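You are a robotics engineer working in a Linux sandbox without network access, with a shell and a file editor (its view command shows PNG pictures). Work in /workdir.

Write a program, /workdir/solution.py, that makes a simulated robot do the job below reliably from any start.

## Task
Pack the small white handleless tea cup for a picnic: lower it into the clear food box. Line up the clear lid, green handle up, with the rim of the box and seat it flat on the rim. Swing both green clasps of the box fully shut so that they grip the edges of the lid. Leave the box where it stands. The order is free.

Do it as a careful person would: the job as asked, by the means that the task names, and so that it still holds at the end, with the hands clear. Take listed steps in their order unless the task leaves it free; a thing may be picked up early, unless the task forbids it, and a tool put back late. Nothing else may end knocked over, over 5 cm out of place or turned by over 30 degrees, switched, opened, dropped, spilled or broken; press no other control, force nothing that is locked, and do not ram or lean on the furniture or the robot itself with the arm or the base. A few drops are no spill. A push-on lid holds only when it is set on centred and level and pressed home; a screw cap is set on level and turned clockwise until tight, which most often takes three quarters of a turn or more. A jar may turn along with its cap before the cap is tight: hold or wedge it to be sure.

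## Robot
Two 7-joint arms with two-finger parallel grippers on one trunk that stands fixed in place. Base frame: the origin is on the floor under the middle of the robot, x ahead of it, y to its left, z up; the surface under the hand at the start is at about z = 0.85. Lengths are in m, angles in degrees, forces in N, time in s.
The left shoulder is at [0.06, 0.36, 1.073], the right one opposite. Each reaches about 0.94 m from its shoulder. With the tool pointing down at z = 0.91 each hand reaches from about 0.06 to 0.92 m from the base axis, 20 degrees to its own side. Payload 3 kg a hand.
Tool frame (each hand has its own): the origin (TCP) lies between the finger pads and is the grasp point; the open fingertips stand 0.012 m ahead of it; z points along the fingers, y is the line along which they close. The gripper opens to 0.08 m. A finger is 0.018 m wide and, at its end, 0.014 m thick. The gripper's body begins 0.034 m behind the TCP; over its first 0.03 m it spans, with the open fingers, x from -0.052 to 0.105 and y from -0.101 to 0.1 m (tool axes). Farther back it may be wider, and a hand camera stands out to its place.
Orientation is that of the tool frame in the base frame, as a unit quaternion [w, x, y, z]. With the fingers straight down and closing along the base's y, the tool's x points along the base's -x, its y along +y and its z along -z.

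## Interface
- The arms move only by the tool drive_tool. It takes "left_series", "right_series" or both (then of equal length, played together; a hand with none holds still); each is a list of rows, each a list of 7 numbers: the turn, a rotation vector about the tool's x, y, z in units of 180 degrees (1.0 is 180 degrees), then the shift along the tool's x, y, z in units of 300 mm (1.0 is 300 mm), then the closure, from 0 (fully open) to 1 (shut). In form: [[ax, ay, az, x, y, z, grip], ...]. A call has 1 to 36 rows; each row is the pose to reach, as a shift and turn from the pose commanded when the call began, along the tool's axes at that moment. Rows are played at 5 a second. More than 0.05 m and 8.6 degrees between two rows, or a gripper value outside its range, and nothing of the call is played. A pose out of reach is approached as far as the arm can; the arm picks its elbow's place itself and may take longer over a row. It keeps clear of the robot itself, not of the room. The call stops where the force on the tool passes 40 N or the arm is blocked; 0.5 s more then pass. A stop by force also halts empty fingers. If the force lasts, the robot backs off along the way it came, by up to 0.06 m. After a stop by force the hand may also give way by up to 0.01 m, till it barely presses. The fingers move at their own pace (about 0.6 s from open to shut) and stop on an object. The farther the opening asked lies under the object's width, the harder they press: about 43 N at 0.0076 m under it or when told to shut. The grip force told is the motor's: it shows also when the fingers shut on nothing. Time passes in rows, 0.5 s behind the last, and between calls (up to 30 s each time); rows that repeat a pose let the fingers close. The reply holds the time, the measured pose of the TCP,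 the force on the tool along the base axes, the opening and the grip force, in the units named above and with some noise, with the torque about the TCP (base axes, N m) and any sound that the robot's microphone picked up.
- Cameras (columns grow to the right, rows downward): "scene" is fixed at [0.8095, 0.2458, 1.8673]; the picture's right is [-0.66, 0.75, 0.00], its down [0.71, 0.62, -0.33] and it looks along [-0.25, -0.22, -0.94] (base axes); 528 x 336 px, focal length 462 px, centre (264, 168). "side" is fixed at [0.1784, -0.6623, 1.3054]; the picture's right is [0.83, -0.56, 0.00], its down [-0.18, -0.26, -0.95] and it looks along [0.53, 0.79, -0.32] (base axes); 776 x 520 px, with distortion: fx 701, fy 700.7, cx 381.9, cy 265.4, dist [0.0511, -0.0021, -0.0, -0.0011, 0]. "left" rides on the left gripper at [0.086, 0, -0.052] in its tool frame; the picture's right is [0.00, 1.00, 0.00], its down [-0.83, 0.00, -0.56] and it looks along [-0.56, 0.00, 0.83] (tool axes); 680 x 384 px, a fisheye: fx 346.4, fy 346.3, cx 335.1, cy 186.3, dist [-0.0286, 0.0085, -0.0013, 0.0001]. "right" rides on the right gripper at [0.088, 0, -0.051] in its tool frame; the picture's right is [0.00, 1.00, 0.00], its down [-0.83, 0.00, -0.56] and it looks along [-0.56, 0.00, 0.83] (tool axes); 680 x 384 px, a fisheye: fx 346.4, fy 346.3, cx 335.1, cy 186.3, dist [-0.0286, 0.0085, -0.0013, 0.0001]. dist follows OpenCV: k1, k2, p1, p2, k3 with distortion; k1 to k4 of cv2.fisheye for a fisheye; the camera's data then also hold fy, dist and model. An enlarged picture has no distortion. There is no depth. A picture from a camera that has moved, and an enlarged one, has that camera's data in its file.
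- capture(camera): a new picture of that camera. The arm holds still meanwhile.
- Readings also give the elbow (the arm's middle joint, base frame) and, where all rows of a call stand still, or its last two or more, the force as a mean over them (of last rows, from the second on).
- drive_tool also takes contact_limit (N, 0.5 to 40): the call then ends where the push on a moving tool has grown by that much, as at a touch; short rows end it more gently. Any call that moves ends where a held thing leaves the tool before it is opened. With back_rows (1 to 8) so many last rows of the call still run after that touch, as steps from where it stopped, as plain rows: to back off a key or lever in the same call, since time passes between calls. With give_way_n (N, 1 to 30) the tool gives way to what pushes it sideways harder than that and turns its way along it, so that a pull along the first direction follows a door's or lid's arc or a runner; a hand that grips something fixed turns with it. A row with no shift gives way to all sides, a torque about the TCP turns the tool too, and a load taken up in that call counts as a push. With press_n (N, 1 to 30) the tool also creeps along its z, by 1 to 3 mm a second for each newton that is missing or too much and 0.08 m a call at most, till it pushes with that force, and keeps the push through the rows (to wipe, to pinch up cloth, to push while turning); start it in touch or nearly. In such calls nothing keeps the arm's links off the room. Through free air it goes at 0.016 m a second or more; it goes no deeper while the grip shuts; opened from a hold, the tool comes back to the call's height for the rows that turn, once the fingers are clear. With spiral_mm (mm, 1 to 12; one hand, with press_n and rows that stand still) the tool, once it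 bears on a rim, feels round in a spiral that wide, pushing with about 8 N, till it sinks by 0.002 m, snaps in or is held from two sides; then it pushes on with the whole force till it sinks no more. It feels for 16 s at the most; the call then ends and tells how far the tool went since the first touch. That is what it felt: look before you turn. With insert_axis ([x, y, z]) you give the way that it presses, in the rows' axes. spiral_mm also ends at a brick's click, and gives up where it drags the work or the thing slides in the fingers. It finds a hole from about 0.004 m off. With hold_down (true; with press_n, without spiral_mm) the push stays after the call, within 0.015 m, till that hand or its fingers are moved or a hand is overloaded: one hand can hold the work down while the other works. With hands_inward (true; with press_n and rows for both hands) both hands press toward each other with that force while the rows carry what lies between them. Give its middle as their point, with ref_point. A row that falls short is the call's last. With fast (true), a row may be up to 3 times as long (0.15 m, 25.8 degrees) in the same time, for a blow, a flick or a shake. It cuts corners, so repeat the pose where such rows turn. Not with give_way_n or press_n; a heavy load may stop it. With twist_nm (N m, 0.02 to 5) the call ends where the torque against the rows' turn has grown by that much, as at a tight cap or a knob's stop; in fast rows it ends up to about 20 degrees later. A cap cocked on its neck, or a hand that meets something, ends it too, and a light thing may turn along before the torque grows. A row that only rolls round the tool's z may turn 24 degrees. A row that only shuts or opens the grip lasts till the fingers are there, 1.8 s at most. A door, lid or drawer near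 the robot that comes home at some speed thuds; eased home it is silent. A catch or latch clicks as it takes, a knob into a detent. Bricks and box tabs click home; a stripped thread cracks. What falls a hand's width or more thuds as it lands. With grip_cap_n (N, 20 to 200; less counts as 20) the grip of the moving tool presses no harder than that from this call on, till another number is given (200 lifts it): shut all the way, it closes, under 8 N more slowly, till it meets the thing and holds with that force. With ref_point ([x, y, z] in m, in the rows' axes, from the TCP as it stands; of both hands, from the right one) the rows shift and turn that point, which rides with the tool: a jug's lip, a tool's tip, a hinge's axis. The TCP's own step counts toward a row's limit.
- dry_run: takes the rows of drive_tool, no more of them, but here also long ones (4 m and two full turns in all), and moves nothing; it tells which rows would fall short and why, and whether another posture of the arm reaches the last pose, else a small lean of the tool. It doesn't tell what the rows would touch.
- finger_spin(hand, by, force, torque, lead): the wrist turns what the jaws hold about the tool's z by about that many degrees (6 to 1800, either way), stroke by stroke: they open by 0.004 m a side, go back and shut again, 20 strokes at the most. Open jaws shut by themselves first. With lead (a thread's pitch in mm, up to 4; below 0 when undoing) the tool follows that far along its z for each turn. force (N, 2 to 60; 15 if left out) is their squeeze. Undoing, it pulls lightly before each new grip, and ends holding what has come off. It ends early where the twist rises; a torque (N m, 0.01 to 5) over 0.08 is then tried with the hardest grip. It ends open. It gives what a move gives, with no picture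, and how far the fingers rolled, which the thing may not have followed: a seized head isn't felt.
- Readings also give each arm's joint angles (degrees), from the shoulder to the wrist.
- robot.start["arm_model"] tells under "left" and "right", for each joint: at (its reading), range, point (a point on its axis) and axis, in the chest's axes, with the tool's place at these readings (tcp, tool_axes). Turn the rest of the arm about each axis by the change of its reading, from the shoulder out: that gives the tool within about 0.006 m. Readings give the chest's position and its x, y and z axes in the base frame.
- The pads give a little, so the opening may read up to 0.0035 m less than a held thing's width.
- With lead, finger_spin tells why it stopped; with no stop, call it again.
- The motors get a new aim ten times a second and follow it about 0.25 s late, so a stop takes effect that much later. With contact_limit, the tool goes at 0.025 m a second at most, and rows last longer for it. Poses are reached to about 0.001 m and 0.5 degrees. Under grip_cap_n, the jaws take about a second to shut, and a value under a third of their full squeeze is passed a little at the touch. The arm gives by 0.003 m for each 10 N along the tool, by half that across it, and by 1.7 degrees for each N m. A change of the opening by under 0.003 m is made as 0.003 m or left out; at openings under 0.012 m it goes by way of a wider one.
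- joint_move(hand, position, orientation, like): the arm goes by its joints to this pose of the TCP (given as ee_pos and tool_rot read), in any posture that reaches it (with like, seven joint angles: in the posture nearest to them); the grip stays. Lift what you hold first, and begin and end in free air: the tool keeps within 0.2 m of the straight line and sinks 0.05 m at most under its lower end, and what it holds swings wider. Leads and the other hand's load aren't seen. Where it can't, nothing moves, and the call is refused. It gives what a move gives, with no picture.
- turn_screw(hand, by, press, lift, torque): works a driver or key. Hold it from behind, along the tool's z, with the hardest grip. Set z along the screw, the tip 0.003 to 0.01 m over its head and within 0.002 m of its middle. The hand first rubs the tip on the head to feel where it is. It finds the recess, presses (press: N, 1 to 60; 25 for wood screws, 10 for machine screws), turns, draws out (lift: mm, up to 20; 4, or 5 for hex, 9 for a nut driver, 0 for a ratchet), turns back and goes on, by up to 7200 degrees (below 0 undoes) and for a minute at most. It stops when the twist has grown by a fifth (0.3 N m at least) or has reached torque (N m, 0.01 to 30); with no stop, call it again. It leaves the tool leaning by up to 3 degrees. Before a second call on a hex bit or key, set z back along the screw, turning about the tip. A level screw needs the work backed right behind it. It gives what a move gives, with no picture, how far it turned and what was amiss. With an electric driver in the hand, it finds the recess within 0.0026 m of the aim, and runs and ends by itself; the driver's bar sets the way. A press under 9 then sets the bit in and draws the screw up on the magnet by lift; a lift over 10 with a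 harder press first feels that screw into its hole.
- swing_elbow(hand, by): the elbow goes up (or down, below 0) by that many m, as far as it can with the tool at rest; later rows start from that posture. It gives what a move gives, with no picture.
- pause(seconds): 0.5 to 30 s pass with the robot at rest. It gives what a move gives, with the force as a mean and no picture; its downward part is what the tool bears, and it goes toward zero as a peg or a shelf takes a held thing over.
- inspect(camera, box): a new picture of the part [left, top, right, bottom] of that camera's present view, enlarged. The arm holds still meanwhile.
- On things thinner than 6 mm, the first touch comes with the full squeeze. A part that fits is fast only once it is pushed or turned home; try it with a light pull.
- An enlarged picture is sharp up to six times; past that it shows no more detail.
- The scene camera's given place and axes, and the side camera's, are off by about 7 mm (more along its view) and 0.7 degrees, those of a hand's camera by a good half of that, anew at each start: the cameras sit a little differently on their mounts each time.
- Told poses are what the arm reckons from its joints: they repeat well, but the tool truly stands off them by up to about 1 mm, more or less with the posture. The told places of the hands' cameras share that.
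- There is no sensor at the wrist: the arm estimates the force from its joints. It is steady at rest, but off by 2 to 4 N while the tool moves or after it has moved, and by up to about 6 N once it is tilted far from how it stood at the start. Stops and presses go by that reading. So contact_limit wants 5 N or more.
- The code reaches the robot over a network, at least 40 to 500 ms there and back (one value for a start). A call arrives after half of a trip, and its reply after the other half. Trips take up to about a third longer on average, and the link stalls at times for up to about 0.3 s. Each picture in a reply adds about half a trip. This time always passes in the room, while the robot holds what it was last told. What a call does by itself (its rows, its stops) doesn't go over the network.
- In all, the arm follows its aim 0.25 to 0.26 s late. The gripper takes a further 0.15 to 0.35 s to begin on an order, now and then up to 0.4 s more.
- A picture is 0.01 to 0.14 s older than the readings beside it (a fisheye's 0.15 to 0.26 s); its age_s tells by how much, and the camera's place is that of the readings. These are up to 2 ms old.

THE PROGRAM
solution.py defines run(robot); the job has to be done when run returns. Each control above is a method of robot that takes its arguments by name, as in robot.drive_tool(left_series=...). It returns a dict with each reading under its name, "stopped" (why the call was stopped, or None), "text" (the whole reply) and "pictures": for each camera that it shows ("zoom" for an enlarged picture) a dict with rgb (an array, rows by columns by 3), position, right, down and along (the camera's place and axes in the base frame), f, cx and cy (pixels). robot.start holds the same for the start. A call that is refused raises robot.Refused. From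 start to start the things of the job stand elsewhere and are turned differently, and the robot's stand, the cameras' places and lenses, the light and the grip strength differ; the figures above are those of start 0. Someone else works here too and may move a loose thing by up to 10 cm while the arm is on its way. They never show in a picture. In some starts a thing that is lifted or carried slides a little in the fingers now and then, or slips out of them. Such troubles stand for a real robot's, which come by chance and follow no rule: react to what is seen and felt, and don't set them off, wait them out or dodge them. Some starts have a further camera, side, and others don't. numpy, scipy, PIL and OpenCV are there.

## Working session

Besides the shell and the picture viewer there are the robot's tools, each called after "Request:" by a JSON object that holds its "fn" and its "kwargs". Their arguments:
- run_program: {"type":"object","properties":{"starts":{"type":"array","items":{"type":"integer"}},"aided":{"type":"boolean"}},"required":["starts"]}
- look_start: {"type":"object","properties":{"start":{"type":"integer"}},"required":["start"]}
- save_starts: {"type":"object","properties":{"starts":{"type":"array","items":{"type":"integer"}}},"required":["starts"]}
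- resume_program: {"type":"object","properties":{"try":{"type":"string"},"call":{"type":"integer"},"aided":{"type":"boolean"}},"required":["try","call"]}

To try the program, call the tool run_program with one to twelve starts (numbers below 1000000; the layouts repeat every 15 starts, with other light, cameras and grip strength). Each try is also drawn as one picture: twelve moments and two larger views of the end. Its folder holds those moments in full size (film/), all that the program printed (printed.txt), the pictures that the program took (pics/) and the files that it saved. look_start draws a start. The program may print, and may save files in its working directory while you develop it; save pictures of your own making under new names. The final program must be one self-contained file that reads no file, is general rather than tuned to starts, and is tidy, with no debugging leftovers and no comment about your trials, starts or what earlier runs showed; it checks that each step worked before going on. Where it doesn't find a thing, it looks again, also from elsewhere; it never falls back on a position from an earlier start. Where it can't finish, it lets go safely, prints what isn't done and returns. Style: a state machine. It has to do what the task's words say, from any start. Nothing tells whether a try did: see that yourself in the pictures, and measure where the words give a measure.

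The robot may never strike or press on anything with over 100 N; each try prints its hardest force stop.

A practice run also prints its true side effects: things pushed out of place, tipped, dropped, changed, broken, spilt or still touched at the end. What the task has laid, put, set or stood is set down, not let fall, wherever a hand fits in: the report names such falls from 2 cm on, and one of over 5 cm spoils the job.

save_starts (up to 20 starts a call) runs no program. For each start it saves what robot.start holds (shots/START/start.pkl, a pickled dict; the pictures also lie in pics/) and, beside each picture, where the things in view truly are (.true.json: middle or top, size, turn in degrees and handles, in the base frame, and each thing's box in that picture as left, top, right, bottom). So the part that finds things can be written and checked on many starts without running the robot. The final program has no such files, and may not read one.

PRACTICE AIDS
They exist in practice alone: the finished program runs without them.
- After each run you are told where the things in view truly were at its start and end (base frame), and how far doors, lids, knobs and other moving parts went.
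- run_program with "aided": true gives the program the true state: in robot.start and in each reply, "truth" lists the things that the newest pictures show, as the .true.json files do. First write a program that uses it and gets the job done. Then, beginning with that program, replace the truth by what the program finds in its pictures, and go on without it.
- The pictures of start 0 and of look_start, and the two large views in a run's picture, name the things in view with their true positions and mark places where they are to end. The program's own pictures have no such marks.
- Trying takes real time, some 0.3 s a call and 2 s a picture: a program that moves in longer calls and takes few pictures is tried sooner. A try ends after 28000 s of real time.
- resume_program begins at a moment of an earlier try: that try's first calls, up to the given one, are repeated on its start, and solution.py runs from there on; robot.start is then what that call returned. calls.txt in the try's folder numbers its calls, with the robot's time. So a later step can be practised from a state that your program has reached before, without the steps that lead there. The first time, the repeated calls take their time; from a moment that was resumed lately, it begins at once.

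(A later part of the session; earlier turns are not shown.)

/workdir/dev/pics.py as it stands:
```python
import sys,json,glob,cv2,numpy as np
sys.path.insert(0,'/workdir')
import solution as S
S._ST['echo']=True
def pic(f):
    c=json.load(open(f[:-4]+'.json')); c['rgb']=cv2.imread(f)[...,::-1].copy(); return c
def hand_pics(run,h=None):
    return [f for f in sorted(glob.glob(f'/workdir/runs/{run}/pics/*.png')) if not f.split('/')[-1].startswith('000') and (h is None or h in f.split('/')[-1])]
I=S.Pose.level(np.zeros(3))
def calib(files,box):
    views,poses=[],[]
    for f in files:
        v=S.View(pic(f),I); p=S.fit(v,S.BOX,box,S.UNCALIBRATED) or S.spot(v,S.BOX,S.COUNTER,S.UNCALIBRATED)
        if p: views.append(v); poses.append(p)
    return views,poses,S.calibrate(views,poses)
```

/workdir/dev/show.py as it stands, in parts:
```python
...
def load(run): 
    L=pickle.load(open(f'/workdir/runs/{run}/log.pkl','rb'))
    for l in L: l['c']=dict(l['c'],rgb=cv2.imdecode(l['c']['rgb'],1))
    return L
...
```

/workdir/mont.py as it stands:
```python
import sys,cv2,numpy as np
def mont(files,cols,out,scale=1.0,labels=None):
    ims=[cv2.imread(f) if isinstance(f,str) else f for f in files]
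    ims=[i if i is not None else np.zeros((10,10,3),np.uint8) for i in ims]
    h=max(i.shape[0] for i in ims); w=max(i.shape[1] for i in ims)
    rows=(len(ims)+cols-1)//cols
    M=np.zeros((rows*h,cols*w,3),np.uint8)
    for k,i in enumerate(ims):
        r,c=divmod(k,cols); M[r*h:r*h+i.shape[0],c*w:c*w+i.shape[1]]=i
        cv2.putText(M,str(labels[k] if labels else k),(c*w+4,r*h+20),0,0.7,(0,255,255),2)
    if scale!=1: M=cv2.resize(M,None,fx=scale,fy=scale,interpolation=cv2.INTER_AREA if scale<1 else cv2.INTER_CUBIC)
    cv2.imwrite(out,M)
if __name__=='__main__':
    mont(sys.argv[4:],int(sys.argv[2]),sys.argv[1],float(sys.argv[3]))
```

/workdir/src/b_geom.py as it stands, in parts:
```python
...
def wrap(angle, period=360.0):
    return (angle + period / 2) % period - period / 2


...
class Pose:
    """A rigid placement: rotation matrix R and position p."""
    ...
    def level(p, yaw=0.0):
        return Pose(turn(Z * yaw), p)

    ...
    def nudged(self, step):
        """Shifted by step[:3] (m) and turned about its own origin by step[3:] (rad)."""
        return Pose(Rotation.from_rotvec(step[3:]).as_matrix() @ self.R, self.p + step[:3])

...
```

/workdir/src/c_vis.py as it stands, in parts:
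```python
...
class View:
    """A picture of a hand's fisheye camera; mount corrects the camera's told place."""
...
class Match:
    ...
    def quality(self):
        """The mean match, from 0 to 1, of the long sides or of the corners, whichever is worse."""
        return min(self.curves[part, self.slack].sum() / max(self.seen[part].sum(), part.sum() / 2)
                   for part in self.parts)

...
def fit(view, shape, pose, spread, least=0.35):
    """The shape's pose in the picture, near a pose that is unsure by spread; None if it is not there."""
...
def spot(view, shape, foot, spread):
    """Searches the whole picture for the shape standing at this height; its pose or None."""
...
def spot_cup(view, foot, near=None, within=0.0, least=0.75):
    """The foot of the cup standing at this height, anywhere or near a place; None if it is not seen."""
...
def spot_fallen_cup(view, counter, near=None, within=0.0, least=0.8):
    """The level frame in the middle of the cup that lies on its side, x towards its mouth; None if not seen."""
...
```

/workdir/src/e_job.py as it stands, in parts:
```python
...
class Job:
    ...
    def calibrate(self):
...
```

View /tmp/m.png

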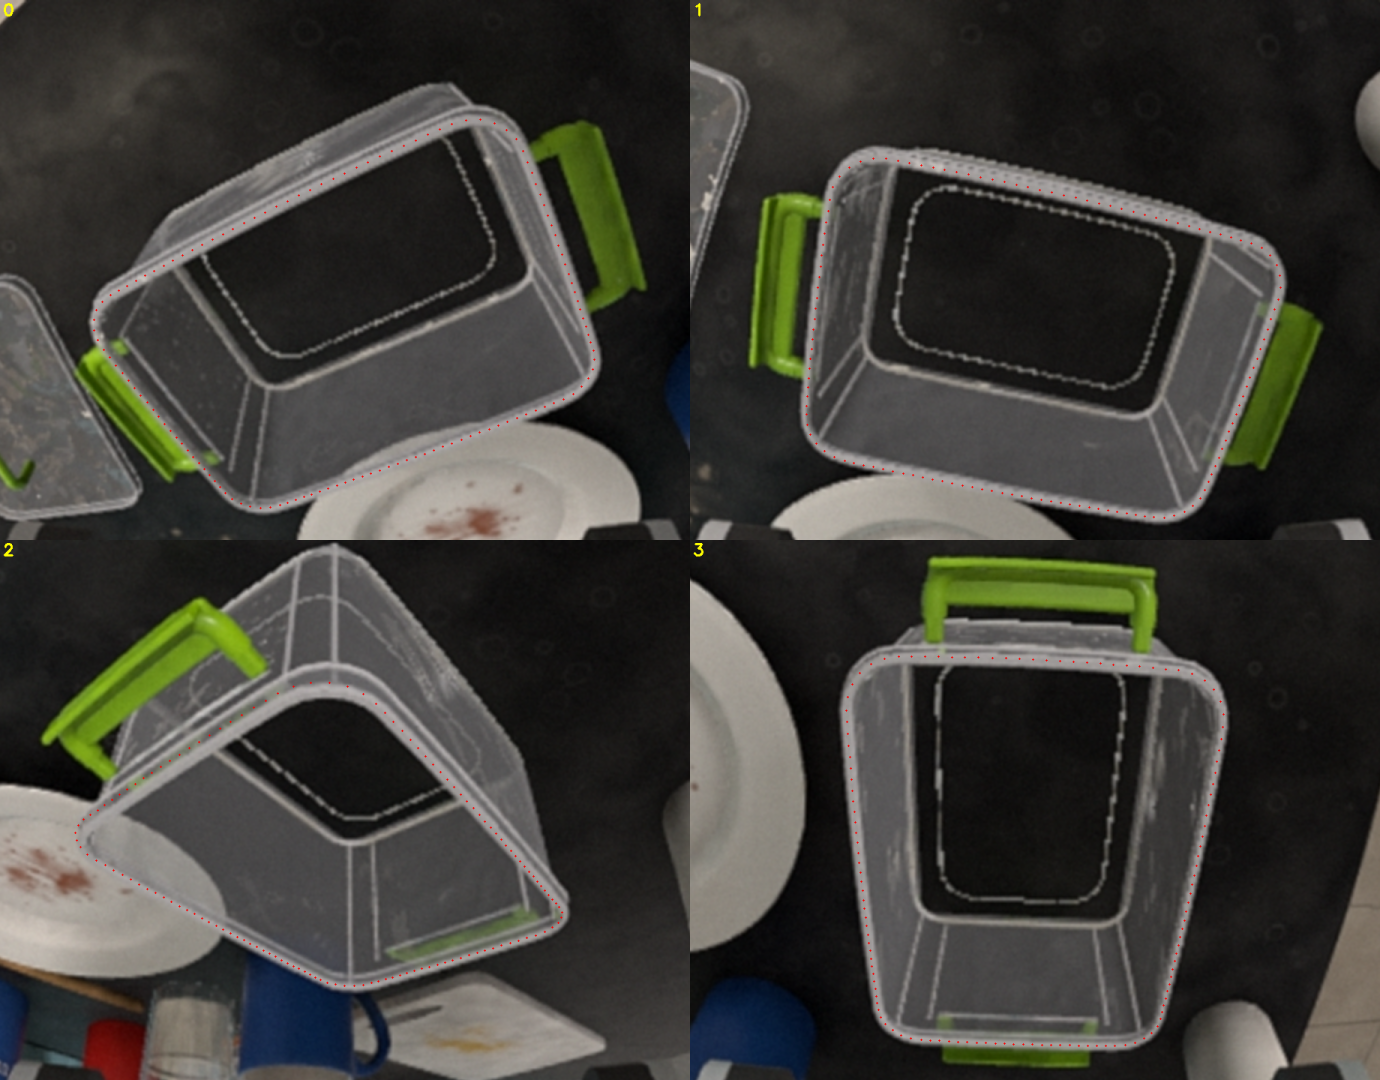

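Request:
{"fn": "run_program", "kwargs": {"starts": [11222], "aided": true}}

```text
start 11222: the program ran to its end; ended at 214 s after 136 calls; force stops 0; side effects: none; picture: runs/034_start11222/film.png
truly, at the start (base frame, m): small tea cup middle [0.58, 0.189, 0.885], turned 139.0 degrees; clear food box middle [0.603, 0.021, 0.891], turned -163.0 degrees; clear box lid middle [0.669, -0.186, 0.869], turned -171.0 degrees; clear box top [0.603, 0.021, 0.933], turned -163.0 degrees; green box clasp middle [0.633, -0.077, 0.913], turned to 100.0 degrees (shut 0.0, open 150.0); green box clasp middle [0.573, 0.119, 0.913], turned to 100.0 degrees (shut 0.0, open 150.0); plastic board middle [0.87, 0.38, 0.855], turned -88.0 degrees
truly, at the end (base frame, m): small tea cup middle [0.604, 0.018, 0.889], turned -60.0 degrees; clear food box middle [0.603, 0.019, 0.891], turned -163.0 degrees; clear box lid middle [0.603, 0.02, 0.947], turned -163.0 degrees; clear box top [0.603, 0.019, 0.933], turned -163.0 degrees; green box clasp middle [0.628, -0.063, 0.932], turned to 0.0 degrees (shut 0.0, open 150.0); green box clasp middle [0.577, 0.102, 0.932], turned to -0.0 degrees (shut 0.0, open 150.0)
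truly, parts that move: green box clasp turns from 0 (shut) to 150 (open) degrees: 100 at the start, 100 to 100 on the way, 100 at the end; green box clasp turns from 0 (shut) to 150 (open) degrees: 100 at the start, 100 to 100 on the way, 100 at the end; top drawer unit drawer slides from 0 (shut) to 663 (open) mm: 0 at the start, 0 to 0 on the way, 0 at the end; second drawer unit drawer slides from 0 (shut) to 663 (open) mm: 0 at the start, 0 to 0 on the way, 0 at the end; green box clasp turns from 0 (shut) to 150 (open) degrees: 55.3 at the start, 0.1 to 55.3 on the way, 0.1 at the end; green box clasp turns from 0 (shut) to 150 (open) degrees: 100.1 at the start, 100.1 to 100.1 on the way, 100.1 at the end; green box clasp turns from 0 (shut) to 150 (open) degrees: 0 at the start, 0 to 0 on the way, 0 at the end; green box clasp turns from 0 (shut) to 150 (open) degrees: 56.1 at the start, -0 to 56.1 on the way, -0 at the end
pick cup: the cup is not where it was
The cup is packed, the lid is seated and both clasps are shut.
```

```bash
cd /workdir; D=$(ls -d runs/*_start11222 | tail -1); echo $D; sed -n '/^pick cup/,$p' $D/debug.txt | cut -c1-260 | awk '!/   dry/ || (n++ % 15 < 2)' | head -90; cat dev/x_lie.py | head -50
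```

```text
runs/034_start11222
pick cup 45.2
   chose left cost 0.06 strain 0.06 spare 0.143 twist [-57, -57, -86] yaw -120 lean 0 []
  look#10 left t 53.7  cup [0.653, 0.188, 0.885] 133.0 0; box [0.603, 0.021, 0.891] -163.0 0; lid [0.669, -0.186, 0.869] -171.0 0; c 100.0; c 100.0;
   cup 0.17 [575.  195.  850.3]
find cup 55.2
  look#11 left t 60.1  cup [0.653, 0.188, 0.885] 133.0 0; box [0.603, 0.021, 0.891] -163.0 0; lid [0.669, -0.186, 0.869] -171.0 0; c 100.0; c 100.0;
   cup 1.35 [655.  185.  850.3]
pick cup 60.1
   chose left cost 0.16 strain 0.08 spare 0.143 twist [91, 91, -86] yaw 30 lean 0 []
  look#12 left t 66.9  cup [0.653, 0.188, 0.885] 133.0 0; box [0.603, 0.021, 0.891] -163.0 0; lid [0.669, -0.186, 0.869] -171.0 0; c 100.0; c 100.0;
   cup 1.44 [655.  185.  850.3]
   width 0.0592
place cup 74.3
  look#13 left t 81.7  cup [0.604, 0.021, 0.998] -59.0 0; box [0.603, 0.021, 0.891] -163.0 0; lid [0.669, -0.186, 0.869] -171.0 0; c 100.0; c 100.0;
   fit box q 0.41 green 1.00 [603.8  19.5 850.3] yaw 106.77 tilt 0.05 moved [-0.2 -0.4 -0. ]
   stop stopped in row 11 (left hand): the force on the tool changed by as much as was asked; the commanded pose now l [603.7  19.5 911.5] [0.9, -1.3, 1.0]
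   landed True [-0.  -0.   0.2]
check cup 93.1
  look#14 left t 96.5  cup [0.604, 0.02, 0.889] -60.0 0; box [0.603, 0.021, 0.891] -163.0 0; lid [0.669, -0.186, 0.869] -171.0 0; c 100.0; c 100.0;
   fit box q 0.67 green 1.00 [604.4  19.9 850.7] yaw 106.65 tilt 0.29 moved [0.7 0.4 0.4]
   cup 1.32 [605.   20.  854.7]
find lid 96.5
  look#15 right t 105.1  cup [0.604, 0.02, 0.889] -60.0 0; box [0.603, 0.021, 0.891] -163.0 0; lid [0.669, -0.186, 0.869] -171.0 0; c 100.0; c 100.0;
   spot lid 1.10
   fit lid q 0.68 green 1.00 [ 669.5 -185.5  850. ] yaw 98.92 tilt 0.51 moved [ 4.5  2.  -0.7]
pick lid 105.1
   chose right cost 0.00 strain 0.00 spare 0.128 twist [39, 39, 28] yaw 99 lean 1 []
  look#16 right t 112.2  cup [0.604, 0.02, 0.889] -60.0 0; box [0.603, 0.021, 0.891] -163.0 0; lid [0.669, -0.186, 0.869] -171.0 0; c 100.0; c 100.0;
   fit lid q 0.87 green 1.00 [ 668.9 -186.1  850. ] yaw 98.74 tilt 0.48 moved [-0.6 -0.6  0. ]
  look#17 right t 117.0  cup [0.604, 0.02, 0.889] -60.0 0; box [0.603, 0.021, 0.891] -163.0 0; lid [0.669, -0.186, 0.869] -171.0 0; c 100.0; c 100.0;
   fit lid q 0.62 green 0.62 [ 668.9 -186.2  850.2] yaw 98.74 tilt 0.49 moved [-0.  -0.1  0.2]
   width 0.0056
  look#18 right t 119.8  cup [0.604, 0.02, 0.889] -60.0 0; box [0.603, 0.021, 0.891] -163.0 0; lid [0.669, -0.186, 0.869] -171.0 0; c 100.0; c 100.0;
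   fit lid q 0.66 green 0.59 [ 668.7 -186.3  850.2] yaw 98.80 tilt 0.48 moved [-0.2 -0.1  0.1]
seat lid 122.3
  look#19 right t 126.5  cup [0.604, 0.02, 0.889] -60.0 0; box [0.603, 0.021, 0.891] -163.0 0; lid [0.611, -0.004, 0.988] -163.0 0; c 100.0; c 100.0;
   fit lid q 0.64 green 0.54 [610.5  -4.1 969. ] yaw 106.84 tilt 0.23 moved [ 0.  -0.2  0. ]
   fit box q 0.56 green 0.64 [602.9  21.2 850.3] yaw 107.49 tilt 0.49 moved [-1.5  1.3 -0.4]
  look#20 right t 129.7  cup [0.604, 0.02, 0.889] -60.0 0; box [0.603, 0.021, 0.891] -163.0 0; lid [0.603, 0.021, 0.967] -162.0 0; c 100.0; c 100.0;
   fit lid q 0.60 green 0.56 [602.7  20.4 948.2] yaw 107.80 tilt 0.76 moved [-0.3 -0.2  0. ]
   align [-0.1  0.1 -0.4] [-0.1  0.5  0.2]
   align [ 0.1 -0.  -0.2] [ 0.1 -0.3  0.2]
   stop stopped in row 14 (right hand): the force on the tool changed by as much as was asked; the commanded pose now  [606.4  10.5 958.8] [0.7, -0.6, 1.0]
   landed True [ 0.3 -0.1 -0.2] yaw -0.16 rel -0.0 [0.4, -0.6, 0.8]
check box 141.4
  look#21 right t 145.5  cup [0.604, 0.02, 0.889] -60.0 0; box [0.603, 0.021, 0.891] -163.0 0; lid [0.603, 0.021, 0.947] -163.0 0; c 100.0; c 100.0;
   fit covered q 0.69 green 1.00 [602.9  21.7 850. ] yaw 107.51 tilt 0.40 moved [ 0.   0.5 -0.4]
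   clasp 100.0 0.96 shut 0.52 open 0.96
   clasp 98.0 0.94 shut 0.50 open 0.94
shut clasp 145.5
   chose right cost 0.00 strain 0.00 spare 0.195 twist [38, 35] yaw 108 lean 15 [15, False, -1]
  look#22 right t 151.7  cup [0.604, 0.02, 0.889] -60.0 0; box [0.603, 0.021, 0.891] -163.0 0; lid [0.603, 0.021, 0.947] -163.0 0; c 100.0; c 100.0;
   clasp 98.0 0.92 shut 0.00 open 0.92
   at clasp [ 0.7 -0.2 -0.5]
   step 13.0
   heard click
   step 9
check box 167.3
  look#23 right t 171.7  cup [0.602, 0.025, 0.889] -60.0 0; box [0.601, 0.026, 0.891] -163.0 0; lid [0.601, 0.026, 0.947] -163.0 0; c 0.1; c 100.1;
   fit covered q 0.70 green 1.00 [601.3  26.7 850.2] yaw 107.14 tilt 0.40 moved [-1.7  5.   0.2]
   clasp 98.0 0.96 shut 0.52 open 0.96
   clasp 4.0 0.93 shut 0.93 open 0.82
shut clasp 171.7
   chose left cost 0.30 strain 0.00 spare 0.290 twist [-3, -1] yaw -73 lean 15 [15, False, 1]
  look#24 left t 182.4  cup [0.602, 0.025, 0.889] -60.0 0; box [0.601, 0.026, 0.891] -163.0 0; lid [0.601, 0.026, 0.947] -163.0 0; c 0.1; c 100.1;
   fit covered q 0.46 green 1.00 [602.3  25.4 849.8] yaw 106.36 tilt 0.30 moved [ 1.  -1.3 -0.4]
  look#25 left t 188.2  cup [0.602, 0.025, 0.889] -60.0 0; box [0.601, 0.026, 0.891] -163.0 0; lid [0.601, 0.026, 0.947] -163.0 0; c 0.1; c 100.1;
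   clasp 100.0 0.92 shut 0.00 open 0.92
   at clasp [-0.5  0.  -0.1]
   step 13.0
   step 9
   heard click
   step 5
check box 204.7
  look#26 left t 208.9  cup [0.604, 0.018, 0.889] -60.0 0; box [0.603, 0.019, 0.891] -163.0 0; lid [0.603, 0.02, 0.947] -163.0 0; c 0.0; c -0.0;
   fit covered q 0.42 green 1.00 [604.1  19.  849.8] yaw 106.43 tilt 0.28 moved [ 1.7 -6.4  0.1]
   clasp 4.0 0.94 shut 0.94 open 0.79
   clasp 6.0 0.93 shut 0.93 open 0.75

def run(robot):
    job = Job(robot); DBG_INIT(job); _ST["state"] = "lie"
    hand = job.left
    hand.opening = FULL_OPENING
    hand.rise()
    r = robot.capture(camera="scene")
    hand.travel(pointing([0.5, 0.42, 1.2], 10)); hand.look()
    t = [t for t in _LOG[-1]["truth"] if "cup" in t["name"]][0]; print(t)
    c = np.array(t["centre"])
    for yaw in (75, -105, -15, 30, -60):
        for pose in (pointing(c + Z * 0.08, yaw), watching(c, 0.2, yaw, 10)):
            if np.isfinite(hand.strain([pose])):
                hand.travel(pose); hand.look()
    DBG_END()
```

Request:
{"fn": "resume_program", "kwargs": {"try": "033_start11222", "call": 44, "aided": true}}

```text
start 11222: the program ran to its end; ended at 174 s after 141 calls; force stops 0; side effects: none; picture: runs/035_start11222/film.png
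truly, at the start (base frame, m): small tea cup middle [0.58, 0.189, 0.885], turned 139.0 degrees; clear food box middle [0.603, 0.021, 0.891], turned -163.0 degrees; clear box lid middle [0.669, -0.186, 0.869], turned -171.0 degrees; clear box top [0.603, 0.021, 0.933], turned -163.0 degrees; green box clasp middle [0.633, -0.077, 0.913], turned to 100.0 degrees (shut 0.0, open 150.0); green box clasp middle [0.573, 0.119, 0.913], turned to 100.0 degrees (shut 0.0, open 150.0); plastic board middle [0.87, 0.38, 0.855], turned -88.0 degrees
truly, at the end (base frame, m): small tea cup middle [0.657, 0.145, 0.88], turned 68.0 degrees; clear food box middle [0.603, 0.021, 0.891], turned -163.0 degrees; clear box lid middle [0.669, -0.186, 0.869], turned -171.0 degrees; clear box top [0.603, 0.021, 0.933], turned -163.0 degrees; green box clasp middle [0.633, -0.077, 0.913], turned to 100.0 degrees (shut 0.0, open 150.0); green box clasp middle [0.573, 0.119, 0.913], turned to 100.0 degrees (shut 0.0, open 150.0)
truly, parts that move: green box clasp turns from 0 (shut) to 150 (open) degrees: 100 at the start, 100 to 100 on the way, 100 at the end; green box clasp turns from 0 (shut) to 150 (open) degrees: 100 at the start, 100 to 100 on the way, 100 at the end; top drawer unit drawer slides from 0 (shut) to 663 (open) mm: 0 at the start, 0 to 0 on the way, 0 at the end
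stand cup: no hand reaches the fallen cup
stand cup: no hand reaches the fallen cup
stand cup: no hand reaches the fallen cup
stand cup: no hand reaches the fallen cup
stand cup: no hand reaches the fallen cup
stand cup: no hand reaches the fallen cup
Giving up at 'stand cup'. Not done: cup, lid and clasps.
```

```bash
cd /workdir; D=$(ls -d runs/*_start11222 | tail -1); echo $D; sed -n '/^find cup/,/^find lid/p' $D/debug.txt | sed 's/; box.*//' | cut -c1-330 | awk '!/   dry/ || (n++ % 15 < 2)' | head -60; python3 - <<'E'
import pickle
s=pickle.load(open('/workdir/shots/0/start.pkl','rb'))
import json; print(json.dumps(s['arm_model']['left']))
E
```

```text
runs/035_start11222
find cup 112.4
  look#9 left t 117.2  cup [0.657, 0.145, 0.88] 68.0 88
   cup 0.71 [650.  145.  850.3]
   fallen 0.99 [659.  142.  880.8] 150 taper -0.58
stand cup 117.2
   dry left hand would fall short: row 4, 5, 6, 7 (row 4: joint 7 at its end (1 is at the shoulder); short by 0.005 m and 20.0 degrees; another posture of the arm reaches the last pose)
   dry left hand would fall short: row 4, 5, 6, 7 (row 4: joint 7 at its end (1 is at the shoulder); short by 0.005 m and 20.0 degrees; another posture of the arm reaches the last pose)
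find cup 117.2
  look#10 left t 126.4  cup [0.657, 0.145, 0.88] 68.0 88
   cup 0.71 [650.  145.  850.3]
   fallen 0.99 [659.  142.  880.8] 148 taper -0.74
stand cup 126.4
   dry left hand would fall short: row 4, 5, 6, 7 (row 4: joint 7 at its end (1 is at the shoulder); short by 0.004 m and 18.0 degrees; another posture of the arm reaches the last pose)
   dry left hand would fall short: row 4, 5, 6, 7 (row 4: joint 7 at its end (1 is at the shoulder); short by 0.004 m and 18.0 degrees; another posture of the arm reaches the last pose)
find cup 126.4
  look#11 left t 134.6  cup [0.657, 0.145, 0.88] 68.0 88
   cup 0.71 [650.  145.  850.3]
   fallen 0.98 [659.  142.  880.8] 150 taper -0.41
stand cup 134.6
   dry left hand would fall short: row 4, 5, 6, 7 (row 4: joint 7 at its end (1 is at the shoulder); short by 0.005 m and 19.0 degrees; another posture of the arm reaches the last pose)
   dry left hand would fall short: row 4, 5, 6, 7 (row 4: joint 7 at its end (1 is at the shoulder); short by 0.005 m and 19.0 degrees; another posture of the arm reaches the last pose)
find cup 134.6
  look#12 left t 143.6  cup [0.657, 0.145, 0.88] 68.0 88
   cup 0.69 [650.  145.  850.3]
   fallen 1.00 [659.  142.  880.8] 150 taper -0.55
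stand cup 143.6
   dry left hand would fall short: row 4, 5, 6, 7 (row 4: joint 7 at its end (1 is at the shoulder); short by 0.005 m and 20.0 degrees; another posture of the arm reaches the last pose)
   dry left hand would fall short: row 4, 5, 6, 7 (row 4: joint 7 at its end (1 is at the shoulder); short by 0.005 m and 20.0 degrees; another posture of the arm reaches the last pose)
find cup 143.6
  look#13 left t 151.1  cup [0.657, 0.145, 0.88] 68.0 88
   cup 0.69 [650.  145.  850.3]
   fallen 0.98 [658.  142.  880.8] 150 taper -0.53
stand cup 151.1
   dry left hand would fall short: row 4, 5, 6, 7 (row 4: joint 7 at its end (1 is at the shoulder); short by 0.005 m and 19.0 degrees; another posture of the arm reaches the last pose)
   dry left hand would fall short: row 4, 5, 6, 7 (row 4: joint 7 at its end (1 is at the shoulder); short by 0.005 m and 19.0 degrees; another posture of the arm reaches the last pose)
find cup 151.1
  look#14 left t 160.9  cup [0.657, 0.145, 0.88] 68.0 88
   cup 0.71 [650.  145.  850.3]
   fallen 0.99 [659.  142.  880.8] 150 taper -0.31
stand cup 160.9
   dry left hand would fall short: row 4, 5, 6, 7 (row 4: joint 7 at its end (1 is at the shoulder); short by 0.005 m and 19.0 degrees; another posture of the arm reaches the last pose)
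   dry left hand would fall short: row 4, 5, 6, 7 (row 4: joint 7 at its end (1 is at the shoulder); short by 0.005 m and 19.0 degrees; another posture of the arm reaches the last pose)
find cup 160.9
  look#15 left t 168.9  cup [0.657, 0.145, 0.88] 68.0 88
   cup 0.70 [650.  145.  850.3]
   fallen 0.98 [659.  142.  880.8] 150 taper -0.72
{"at": [-6.34, -10.44, 2.61, 111.67, 0.48, 78.76, -3.9], "range": [[-164.0, 164.0], [-99.0, 99.0], [-164.0, 164.0], [6.0, 174.0], [-164.0, 164.0], [-33.0, 179.0], [-209.0, 119.0]], "point": [[0.06, 0.36, 0.0], [0.06, 0.36, 0.0], [0.0031, 0.3537, 0.3108], [0.0841, 0.3589, 0.3257], [0.4759, 0.3847, 0.3317], [0.4759, 0.3847, 0.3317], [0.5637, 0.3906, 0.2247]], "axis": [[0.0, 0.0, -1.0], [-0.1104, 0.9939, 0.0], [0.1801, 0.02, -0.9835], [-0.0657, 0.9978, 0.0083], [-0.9786, -0.0661, 0.195], [-0.0674, 0.9977, 0.0001], [0.0001, -0.0001, 1.0]], "slides": [false, false, false, false, false, false, false], "tcp": [0.5637, 0.3906, 0.1247], "tool_axes": [[-1.0, 0.0006, 0.0001], [0.0006, 1.0, 0.0001], [-0.0001, 0.0001, -1.0]]}
```

```bash
cd /tmp; cat /workdir/dev/show.py | head -20; cat > /workdir/dev/t_cup2.py <<'E'
import sys; sys.path.insert(0,'/workdir/dev')
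from pics import *
from show import load
import collections,os
L=[]
S.DBG=lambda *a:L.append(a)
res=collections.defaultdict(list)
for d in sorted(glob.glob('/workdir/runs/02[6-9]*')+glob.glob('/workdir/runs/03[0-9]*')):
    if not os.path.exists(d+'/log.pkl'): continue
    for k,l in enumerate(load(d.split('/')[-1])):
        t={x['name']:x for x in l['truth'] or []}.get('small tea cup')
        if not t or l['tag'] not in ('find cup','pick cup','stand cup','lie'): continue
        v=S.View(l['c'],S.Pose(*l['mount'])); c=np.array(t['centre'])
        L.clear(); S.spot_cup(v,0.85,c,0.04); up=float(L[0][0].split()[1]) if L else 0
        L.clear(); S.spot_fallen_cup(v,0.85,c,0.04); fa=float(L[0][0].split()[1]) if L else 0
        res[l['tag'],t['tilt']>45].append((up,fa))
for k,v in res.items():
    v=np.array(v); print(k,len(v),'up',np.round(np.percentile(v[:,0],[0,5,25,50,100]),2).tolist(),'fallen',np.round(np.percentile(v[:,1],[0,25,50,95,100]),2).tolist(),'diff',np.round(np.sort(v[:,0]-v[:,1]),2)[[0,1,-2,-1] if len(v)>3 else [0,-1]].tolist())
E
python3 /workdir/dev/t_cup2.py; cd /workdir;  R=runs/033_start11222/pics; python3 mont.py /tmp/m.png 2 0.8 $R/132_left.png $R/138_left.png $R/150_left.png $R/157_left.png
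```

```text
import sys,pickle,cv2,numpy as np
sys.path.insert(0,'/workdir')
from mont import mont
def load(run): 
    L=pickle.load(open(f'/workdir/runs/{run}/log.pkl','rb'))
    for l in L: l['c']=dict(l['c'],rgb=cv2.imdecode(l['c']['rgb'],1))
    return L
if __name__=='__main__':
    L=load(sys.argv[1]); ims=[]
    for k in sys.argv[2:]:
        im=L[int(k)]['c']['rgb'][...,::-1].copy(); cv2.putText(im,f"{k} {L[int(k)]['tag']}",(5,20),0,0.6,(0,0,255),2); ims.append(im)
    mont(ims,2,'/tmp/m.png',1.0)
('find cup', False) 54 up [0.95, 1.11, 1.23, 1.36, 1.5] fallen [0.22, 0.28, 0.38, 0.7, 0.75] diff [0.37, 0.38, 1.26, 1.27]
('pick cup', False) 54 up [0.68, 0.7, 0.82, 1.19, 1.49] fallen [0.18, 0.33, 0.38, 0.56, 0.66] diff [0.21, 0.25, 1.1, 1.11]
('find cup', True) 88 up [0.0, 0.0, 0.01, 0.35, 0.7] fallen [0.0, 0.0, 0.58, 1.0, 1.0] diff [-0.61, -0.6, 0.08, 0.09]
('lie', True) 11 up [0.33, 0.36, 0.4, 0.44, 0.53] fallen [0.72, 0.84, 0.93, 1.0, 1.0] diff [-0.6, -0.56, -0.39, -0.31]
('stand cup', True) 1 up [0.41, 0.41, 0.41, 0.41, 0.41] fallen [0.95, 0.95, 0.95, 0.95, 0.95] diff [-0.54, -0.54]
```

View /tmp/m.png

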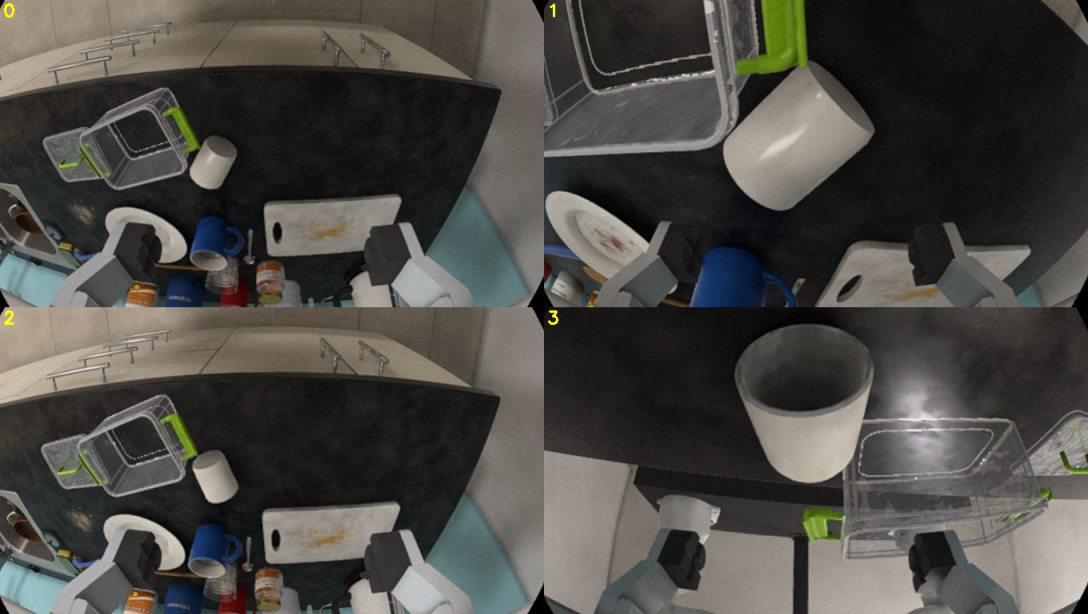

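```bash
cd /tmp; cat > /workdir/dev/t_cal2.py <<'E'
import sys; sys.path.insert(0,'/workdir/dev')
from pics import *
import pickle,os,re
S.DBG=lambda *a:None
sets=[]
for d in sorted(glob.glob('/workdir/runs/02[3-8]_*')+glob.glob('/workdir/runs/03[2-4]_*')):
    run=d.split('/')[-1]; F=hand_pics(run)
    if len(F)<9 or not all('right' in f.split('/')[-1] for f in F[:5]): print('skip',run); continue
    box=S.spot(S.View(pic(F[0]),I),S.BOX,S.COUNTER,S.UNCALIBRATED)
    if box is None: print('nobox',run); continue
    for files in (F[1:5],F[5:9]):
        if len({f.split('_')[-1] for f in files})>1: continue
        fs,ps=[],[]
        for f in files:
            v=S.View(pic(f),I); p=S.fit(v,S.BOX,box,S.UNCALIBRATED) or S.spot(v,S.BOX,S.COUNTER,S.UNCALIBRATED)
            if p: fs.append(f); ps.append((p.R,p.p))
        sets.append((run,int(run.split('start')[1])%15,fs,ps))
pickle.dump(sets,open('/tmp/calsets.pkl','wb')); print(len(sets),[len(s[2]) for s in sets if len(s[2])<4])
E
time python3 /workdir/dev/t_cal2.py; python3 - <<'E'
import json,glob
for k in range(15):
    for f in glob.glob(f'/workdir/shots/{k}/pics/*scene.true.json'):
        t=json.load(open(f)); t=t if isinstance(t,list) else t.get('things',t)
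        print(k,[(x['centre'],x['yaw']) for x in t if x['name']=='clear food box'],end='; ')
E
```

```text
skip 025_start14
156 []
0 [([0.642, 0.108, 0.891], 165.0)]; 1 [([0.561, 0.079, 0.891], 179.0)]; 2 [([0.603, 0.021, 0.891], -163.0)]; 3 [([0.621, 0.183, 0.891], 161.0)]; 4 [([0.632, 0.18, 0.891], 87.0)]; 5 [([0.616, -0.002, 0.891], 179.0)]; 6 [([0.616, 0.077, 0.891], -140.0)]; 7 [([0.648, 0.207, 0.891], 97.0)]; 8 [([0.555, 0.062, 0.891], -110.0)]; 9 [([0.694, 0.009, 0.891], -3.0)]; 10 [([0.561, -0.029, 0.891], -179.0)]; 11 [([0.663, 0.109, 0.891], 130.0)]; 12 [([0.65, -0.01, 0.891], 114.0)]; 13 [([0.611, 0.042, 0.891], 116.0)]; 14 [([0.663, 0.003, 0.891], -70.0)]; 
real	2m59.473s
user	4m19.873s
sys	0m0.975s
```

```bash
cd /tmp; cat > /workdir/dev/t_cal3.py <<'E'
import sys; sys.path.insert(0,'/workdir/dev')
import os; os.environ['OMP_NUM_THREADS']='1'; os.environ['OPENBLAS_NUM_THREADS']='1'
from pics import *
import pickle,time
from scipy.optimize import least_squares
from multiprocessing import Pool
S.DBG=lambda *a:None
Pose,Z,COUNTER,Match,BOX=S.Pose,S.Z,S.COUNTER,S.Match,S.BOX
T={k:[x for x in (lambda t:t if isinstance(t,list) else t.get('things',t))(json.load(open(glob.glob(f'/workdir/shots/{k}/pics/*scene.true.json')[0]))) if x['name']=='clear food box'][0] for k in range(15)}
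def cal(views,poses,arm_p,arm_r,zs):
    start=Pose.level(poses[-1].p*[1,1,0]+Z*COUNTER,poses[-1].yaw)
    poses=[p@Pose.level(np.zeros(3),180*round((start.yaw-p.yaw)/180)) for p in poses]
    spread=np.r_[[0.004]*3,[0.007]*3,0.02,0.02,zs,0.05,np.tile([arm_p]*3+[arm_r]*3,len(views))]
    def unpack(x):
        s=x*spread; mount=I.nudged(s[:6]); box=start.nudged(np.r_[s[6:9],0,0,s[9]])
        return mount,box,[(v.told@mount).nudged(e) for v,e in zip(views,s[10:].reshape(-1,6))]
    def misfit(x):
        _,box,cams=unpack(x)
        r=np.concatenate([m.misfit(c,box) for m,c in zip(matches,cams)])/0.7
        return np.r_[np.sign(r)*np.sqrt(soft(r*r)),x]
    x=np.zeros(len(spread))
    for soft in (lambda z:2*(np.sqrt(1+z)-1),np.log1p):
        matches=[Match(v,BOX,p,0.0015) for v,p in zip(views,poses)]
        x=least_squares(misfit,x,ftol=1e-4).x
        mount,box,cams=unpack(x); poses=[box]*len(views)
        for v,c in zip(views,cams): v.pose=c
    return mount,box,min(Match(v,BOX,box,0.0).quality() for v in views),np.abs(x[10:]).max()
V={'old':None,'a':(0.0003,0.0007,0.01),'b':(0.0005,0.0015,0.01),'c':(0.0003,0.0007,0.002),'d':(0.0005,0.0015,0.002)}
def one(s):
    run,k,fs,ps=s; out={}
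    P=[pic(f) for f in fs]
    for name,a in V.items():
        views=[S.View(c,I) for c in P]; poses=[Pose(*p) for p in ps]; t=time.process_time()
        r=(*S.calibrate(views,poses),0) if a is None else cal(views,poses,*a)
        m,b,q,e=r
        out[name]=[*(b.p-np.array(T[k]['centre'])+Z*0.041)*1e3,S.wrap(b.yaw-T[k]['yaw']-90,180),q,e,time.process_time()-t,*m.p*1e3,*np.degrees(S.Rotation.from_matrix(m.R).as_rotvec())]
    return out
if __name__=='__main__':
    sets=pickle.load(open('/tmp/calsets.pkl','rb'))
    with Pool(2) as p: R=p.map(one,sets)
    K=np.array([s[1] for s in sets]); np.set_printoptions(precision=2)
    for name in V:
        a=np.array([r[name] for r in R]); c=a[:,:4].copy()
        for k in range(15): c[K==k]-=np.median(c[K==k],axis=0)*[1,1,0,1]
        print(name,'rms',np.sqrt((c**2).mean(0)),'max',np.abs(c).max(0),'meanz %.2f'%c[:,2].mean(),'q',np.sort(a[:,4])[:3],'e',np.sort(a[:,5])[-3:],'t %.2f'%a[:,6].mean(),'mount',a[:,7:].std(0))
        print('   3414',[ (np.round(a[i,:6],2).tolist()) for i,s in enumerate(sets) if '3414' in s[0]][:1])
E
time python3 /workdir/dev/t_cal3.py
```

```text
old rms [0.58 0.7  0.62 0.41] max [1.72 2.08 3.36 2.28] meanz -0.12 q [0.41 0.55 0.55] e [0. 0. 0.] t 0.17 mount [2.68 2.48 4.79 0.25 0.36 0.41]
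   3414 [[-0.66, -0.12, -3.36, 1.96, 0.41, 0.0]]
a rms [0.56 0.69 0.54 0.23] max [1.5  1.84 1.65 0.63] meanz 0.06 q [0.55 0.56 0.56] e [1.91 1.93 2.5 ] t 0.18 mount [2.32 2.3  4.63 0.24 0.22 0.25]
   3414 [[-0.97, -0.04, 0.13, 0.03, 0.7, 2.5]]
b rms [0.57 0.69 0.66 0.22] max [1.55 1.94 1.89 0.61] meanz 0.13 q [0.56 0.56 0.56] e [1.4  1.44 1.56] t 0.18 mount [2.3  2.22 4.45 0.23 0.21 0.23]
   3414 [[-0.93, 0.04, 0.61, 0.01, 0.7, 1.56]]
c rms [0.56 0.69 0.47 0.23] max [1.5  1.85 1.43 0.63] meanz 0.06 q [0.55 0.56 0.56] e [1.91 1.93 2.51] t 0.18 mount [2.32 2.31 4.65 0.24 0.22 0.25]
   3414 [[-0.97, -0.04, 0.11, 0.03, 0.7, 2.51]]
d rms [0.57 0.69 0.49 0.22] max [1.55 1.94 1.39 0.61] meanz 0.09 q [0.55 0.56 0.56] e [1.4  1.44 1.56] t 0.18 mount [2.3  2.24 4.52 0.23 0.21 0.23]
   3414 [[-0.93, 0.06, 0.45, 0.01, 0.7, 1.56]]
real	2m57.853s
user	5m43.736s
sys	0m2.669s
```

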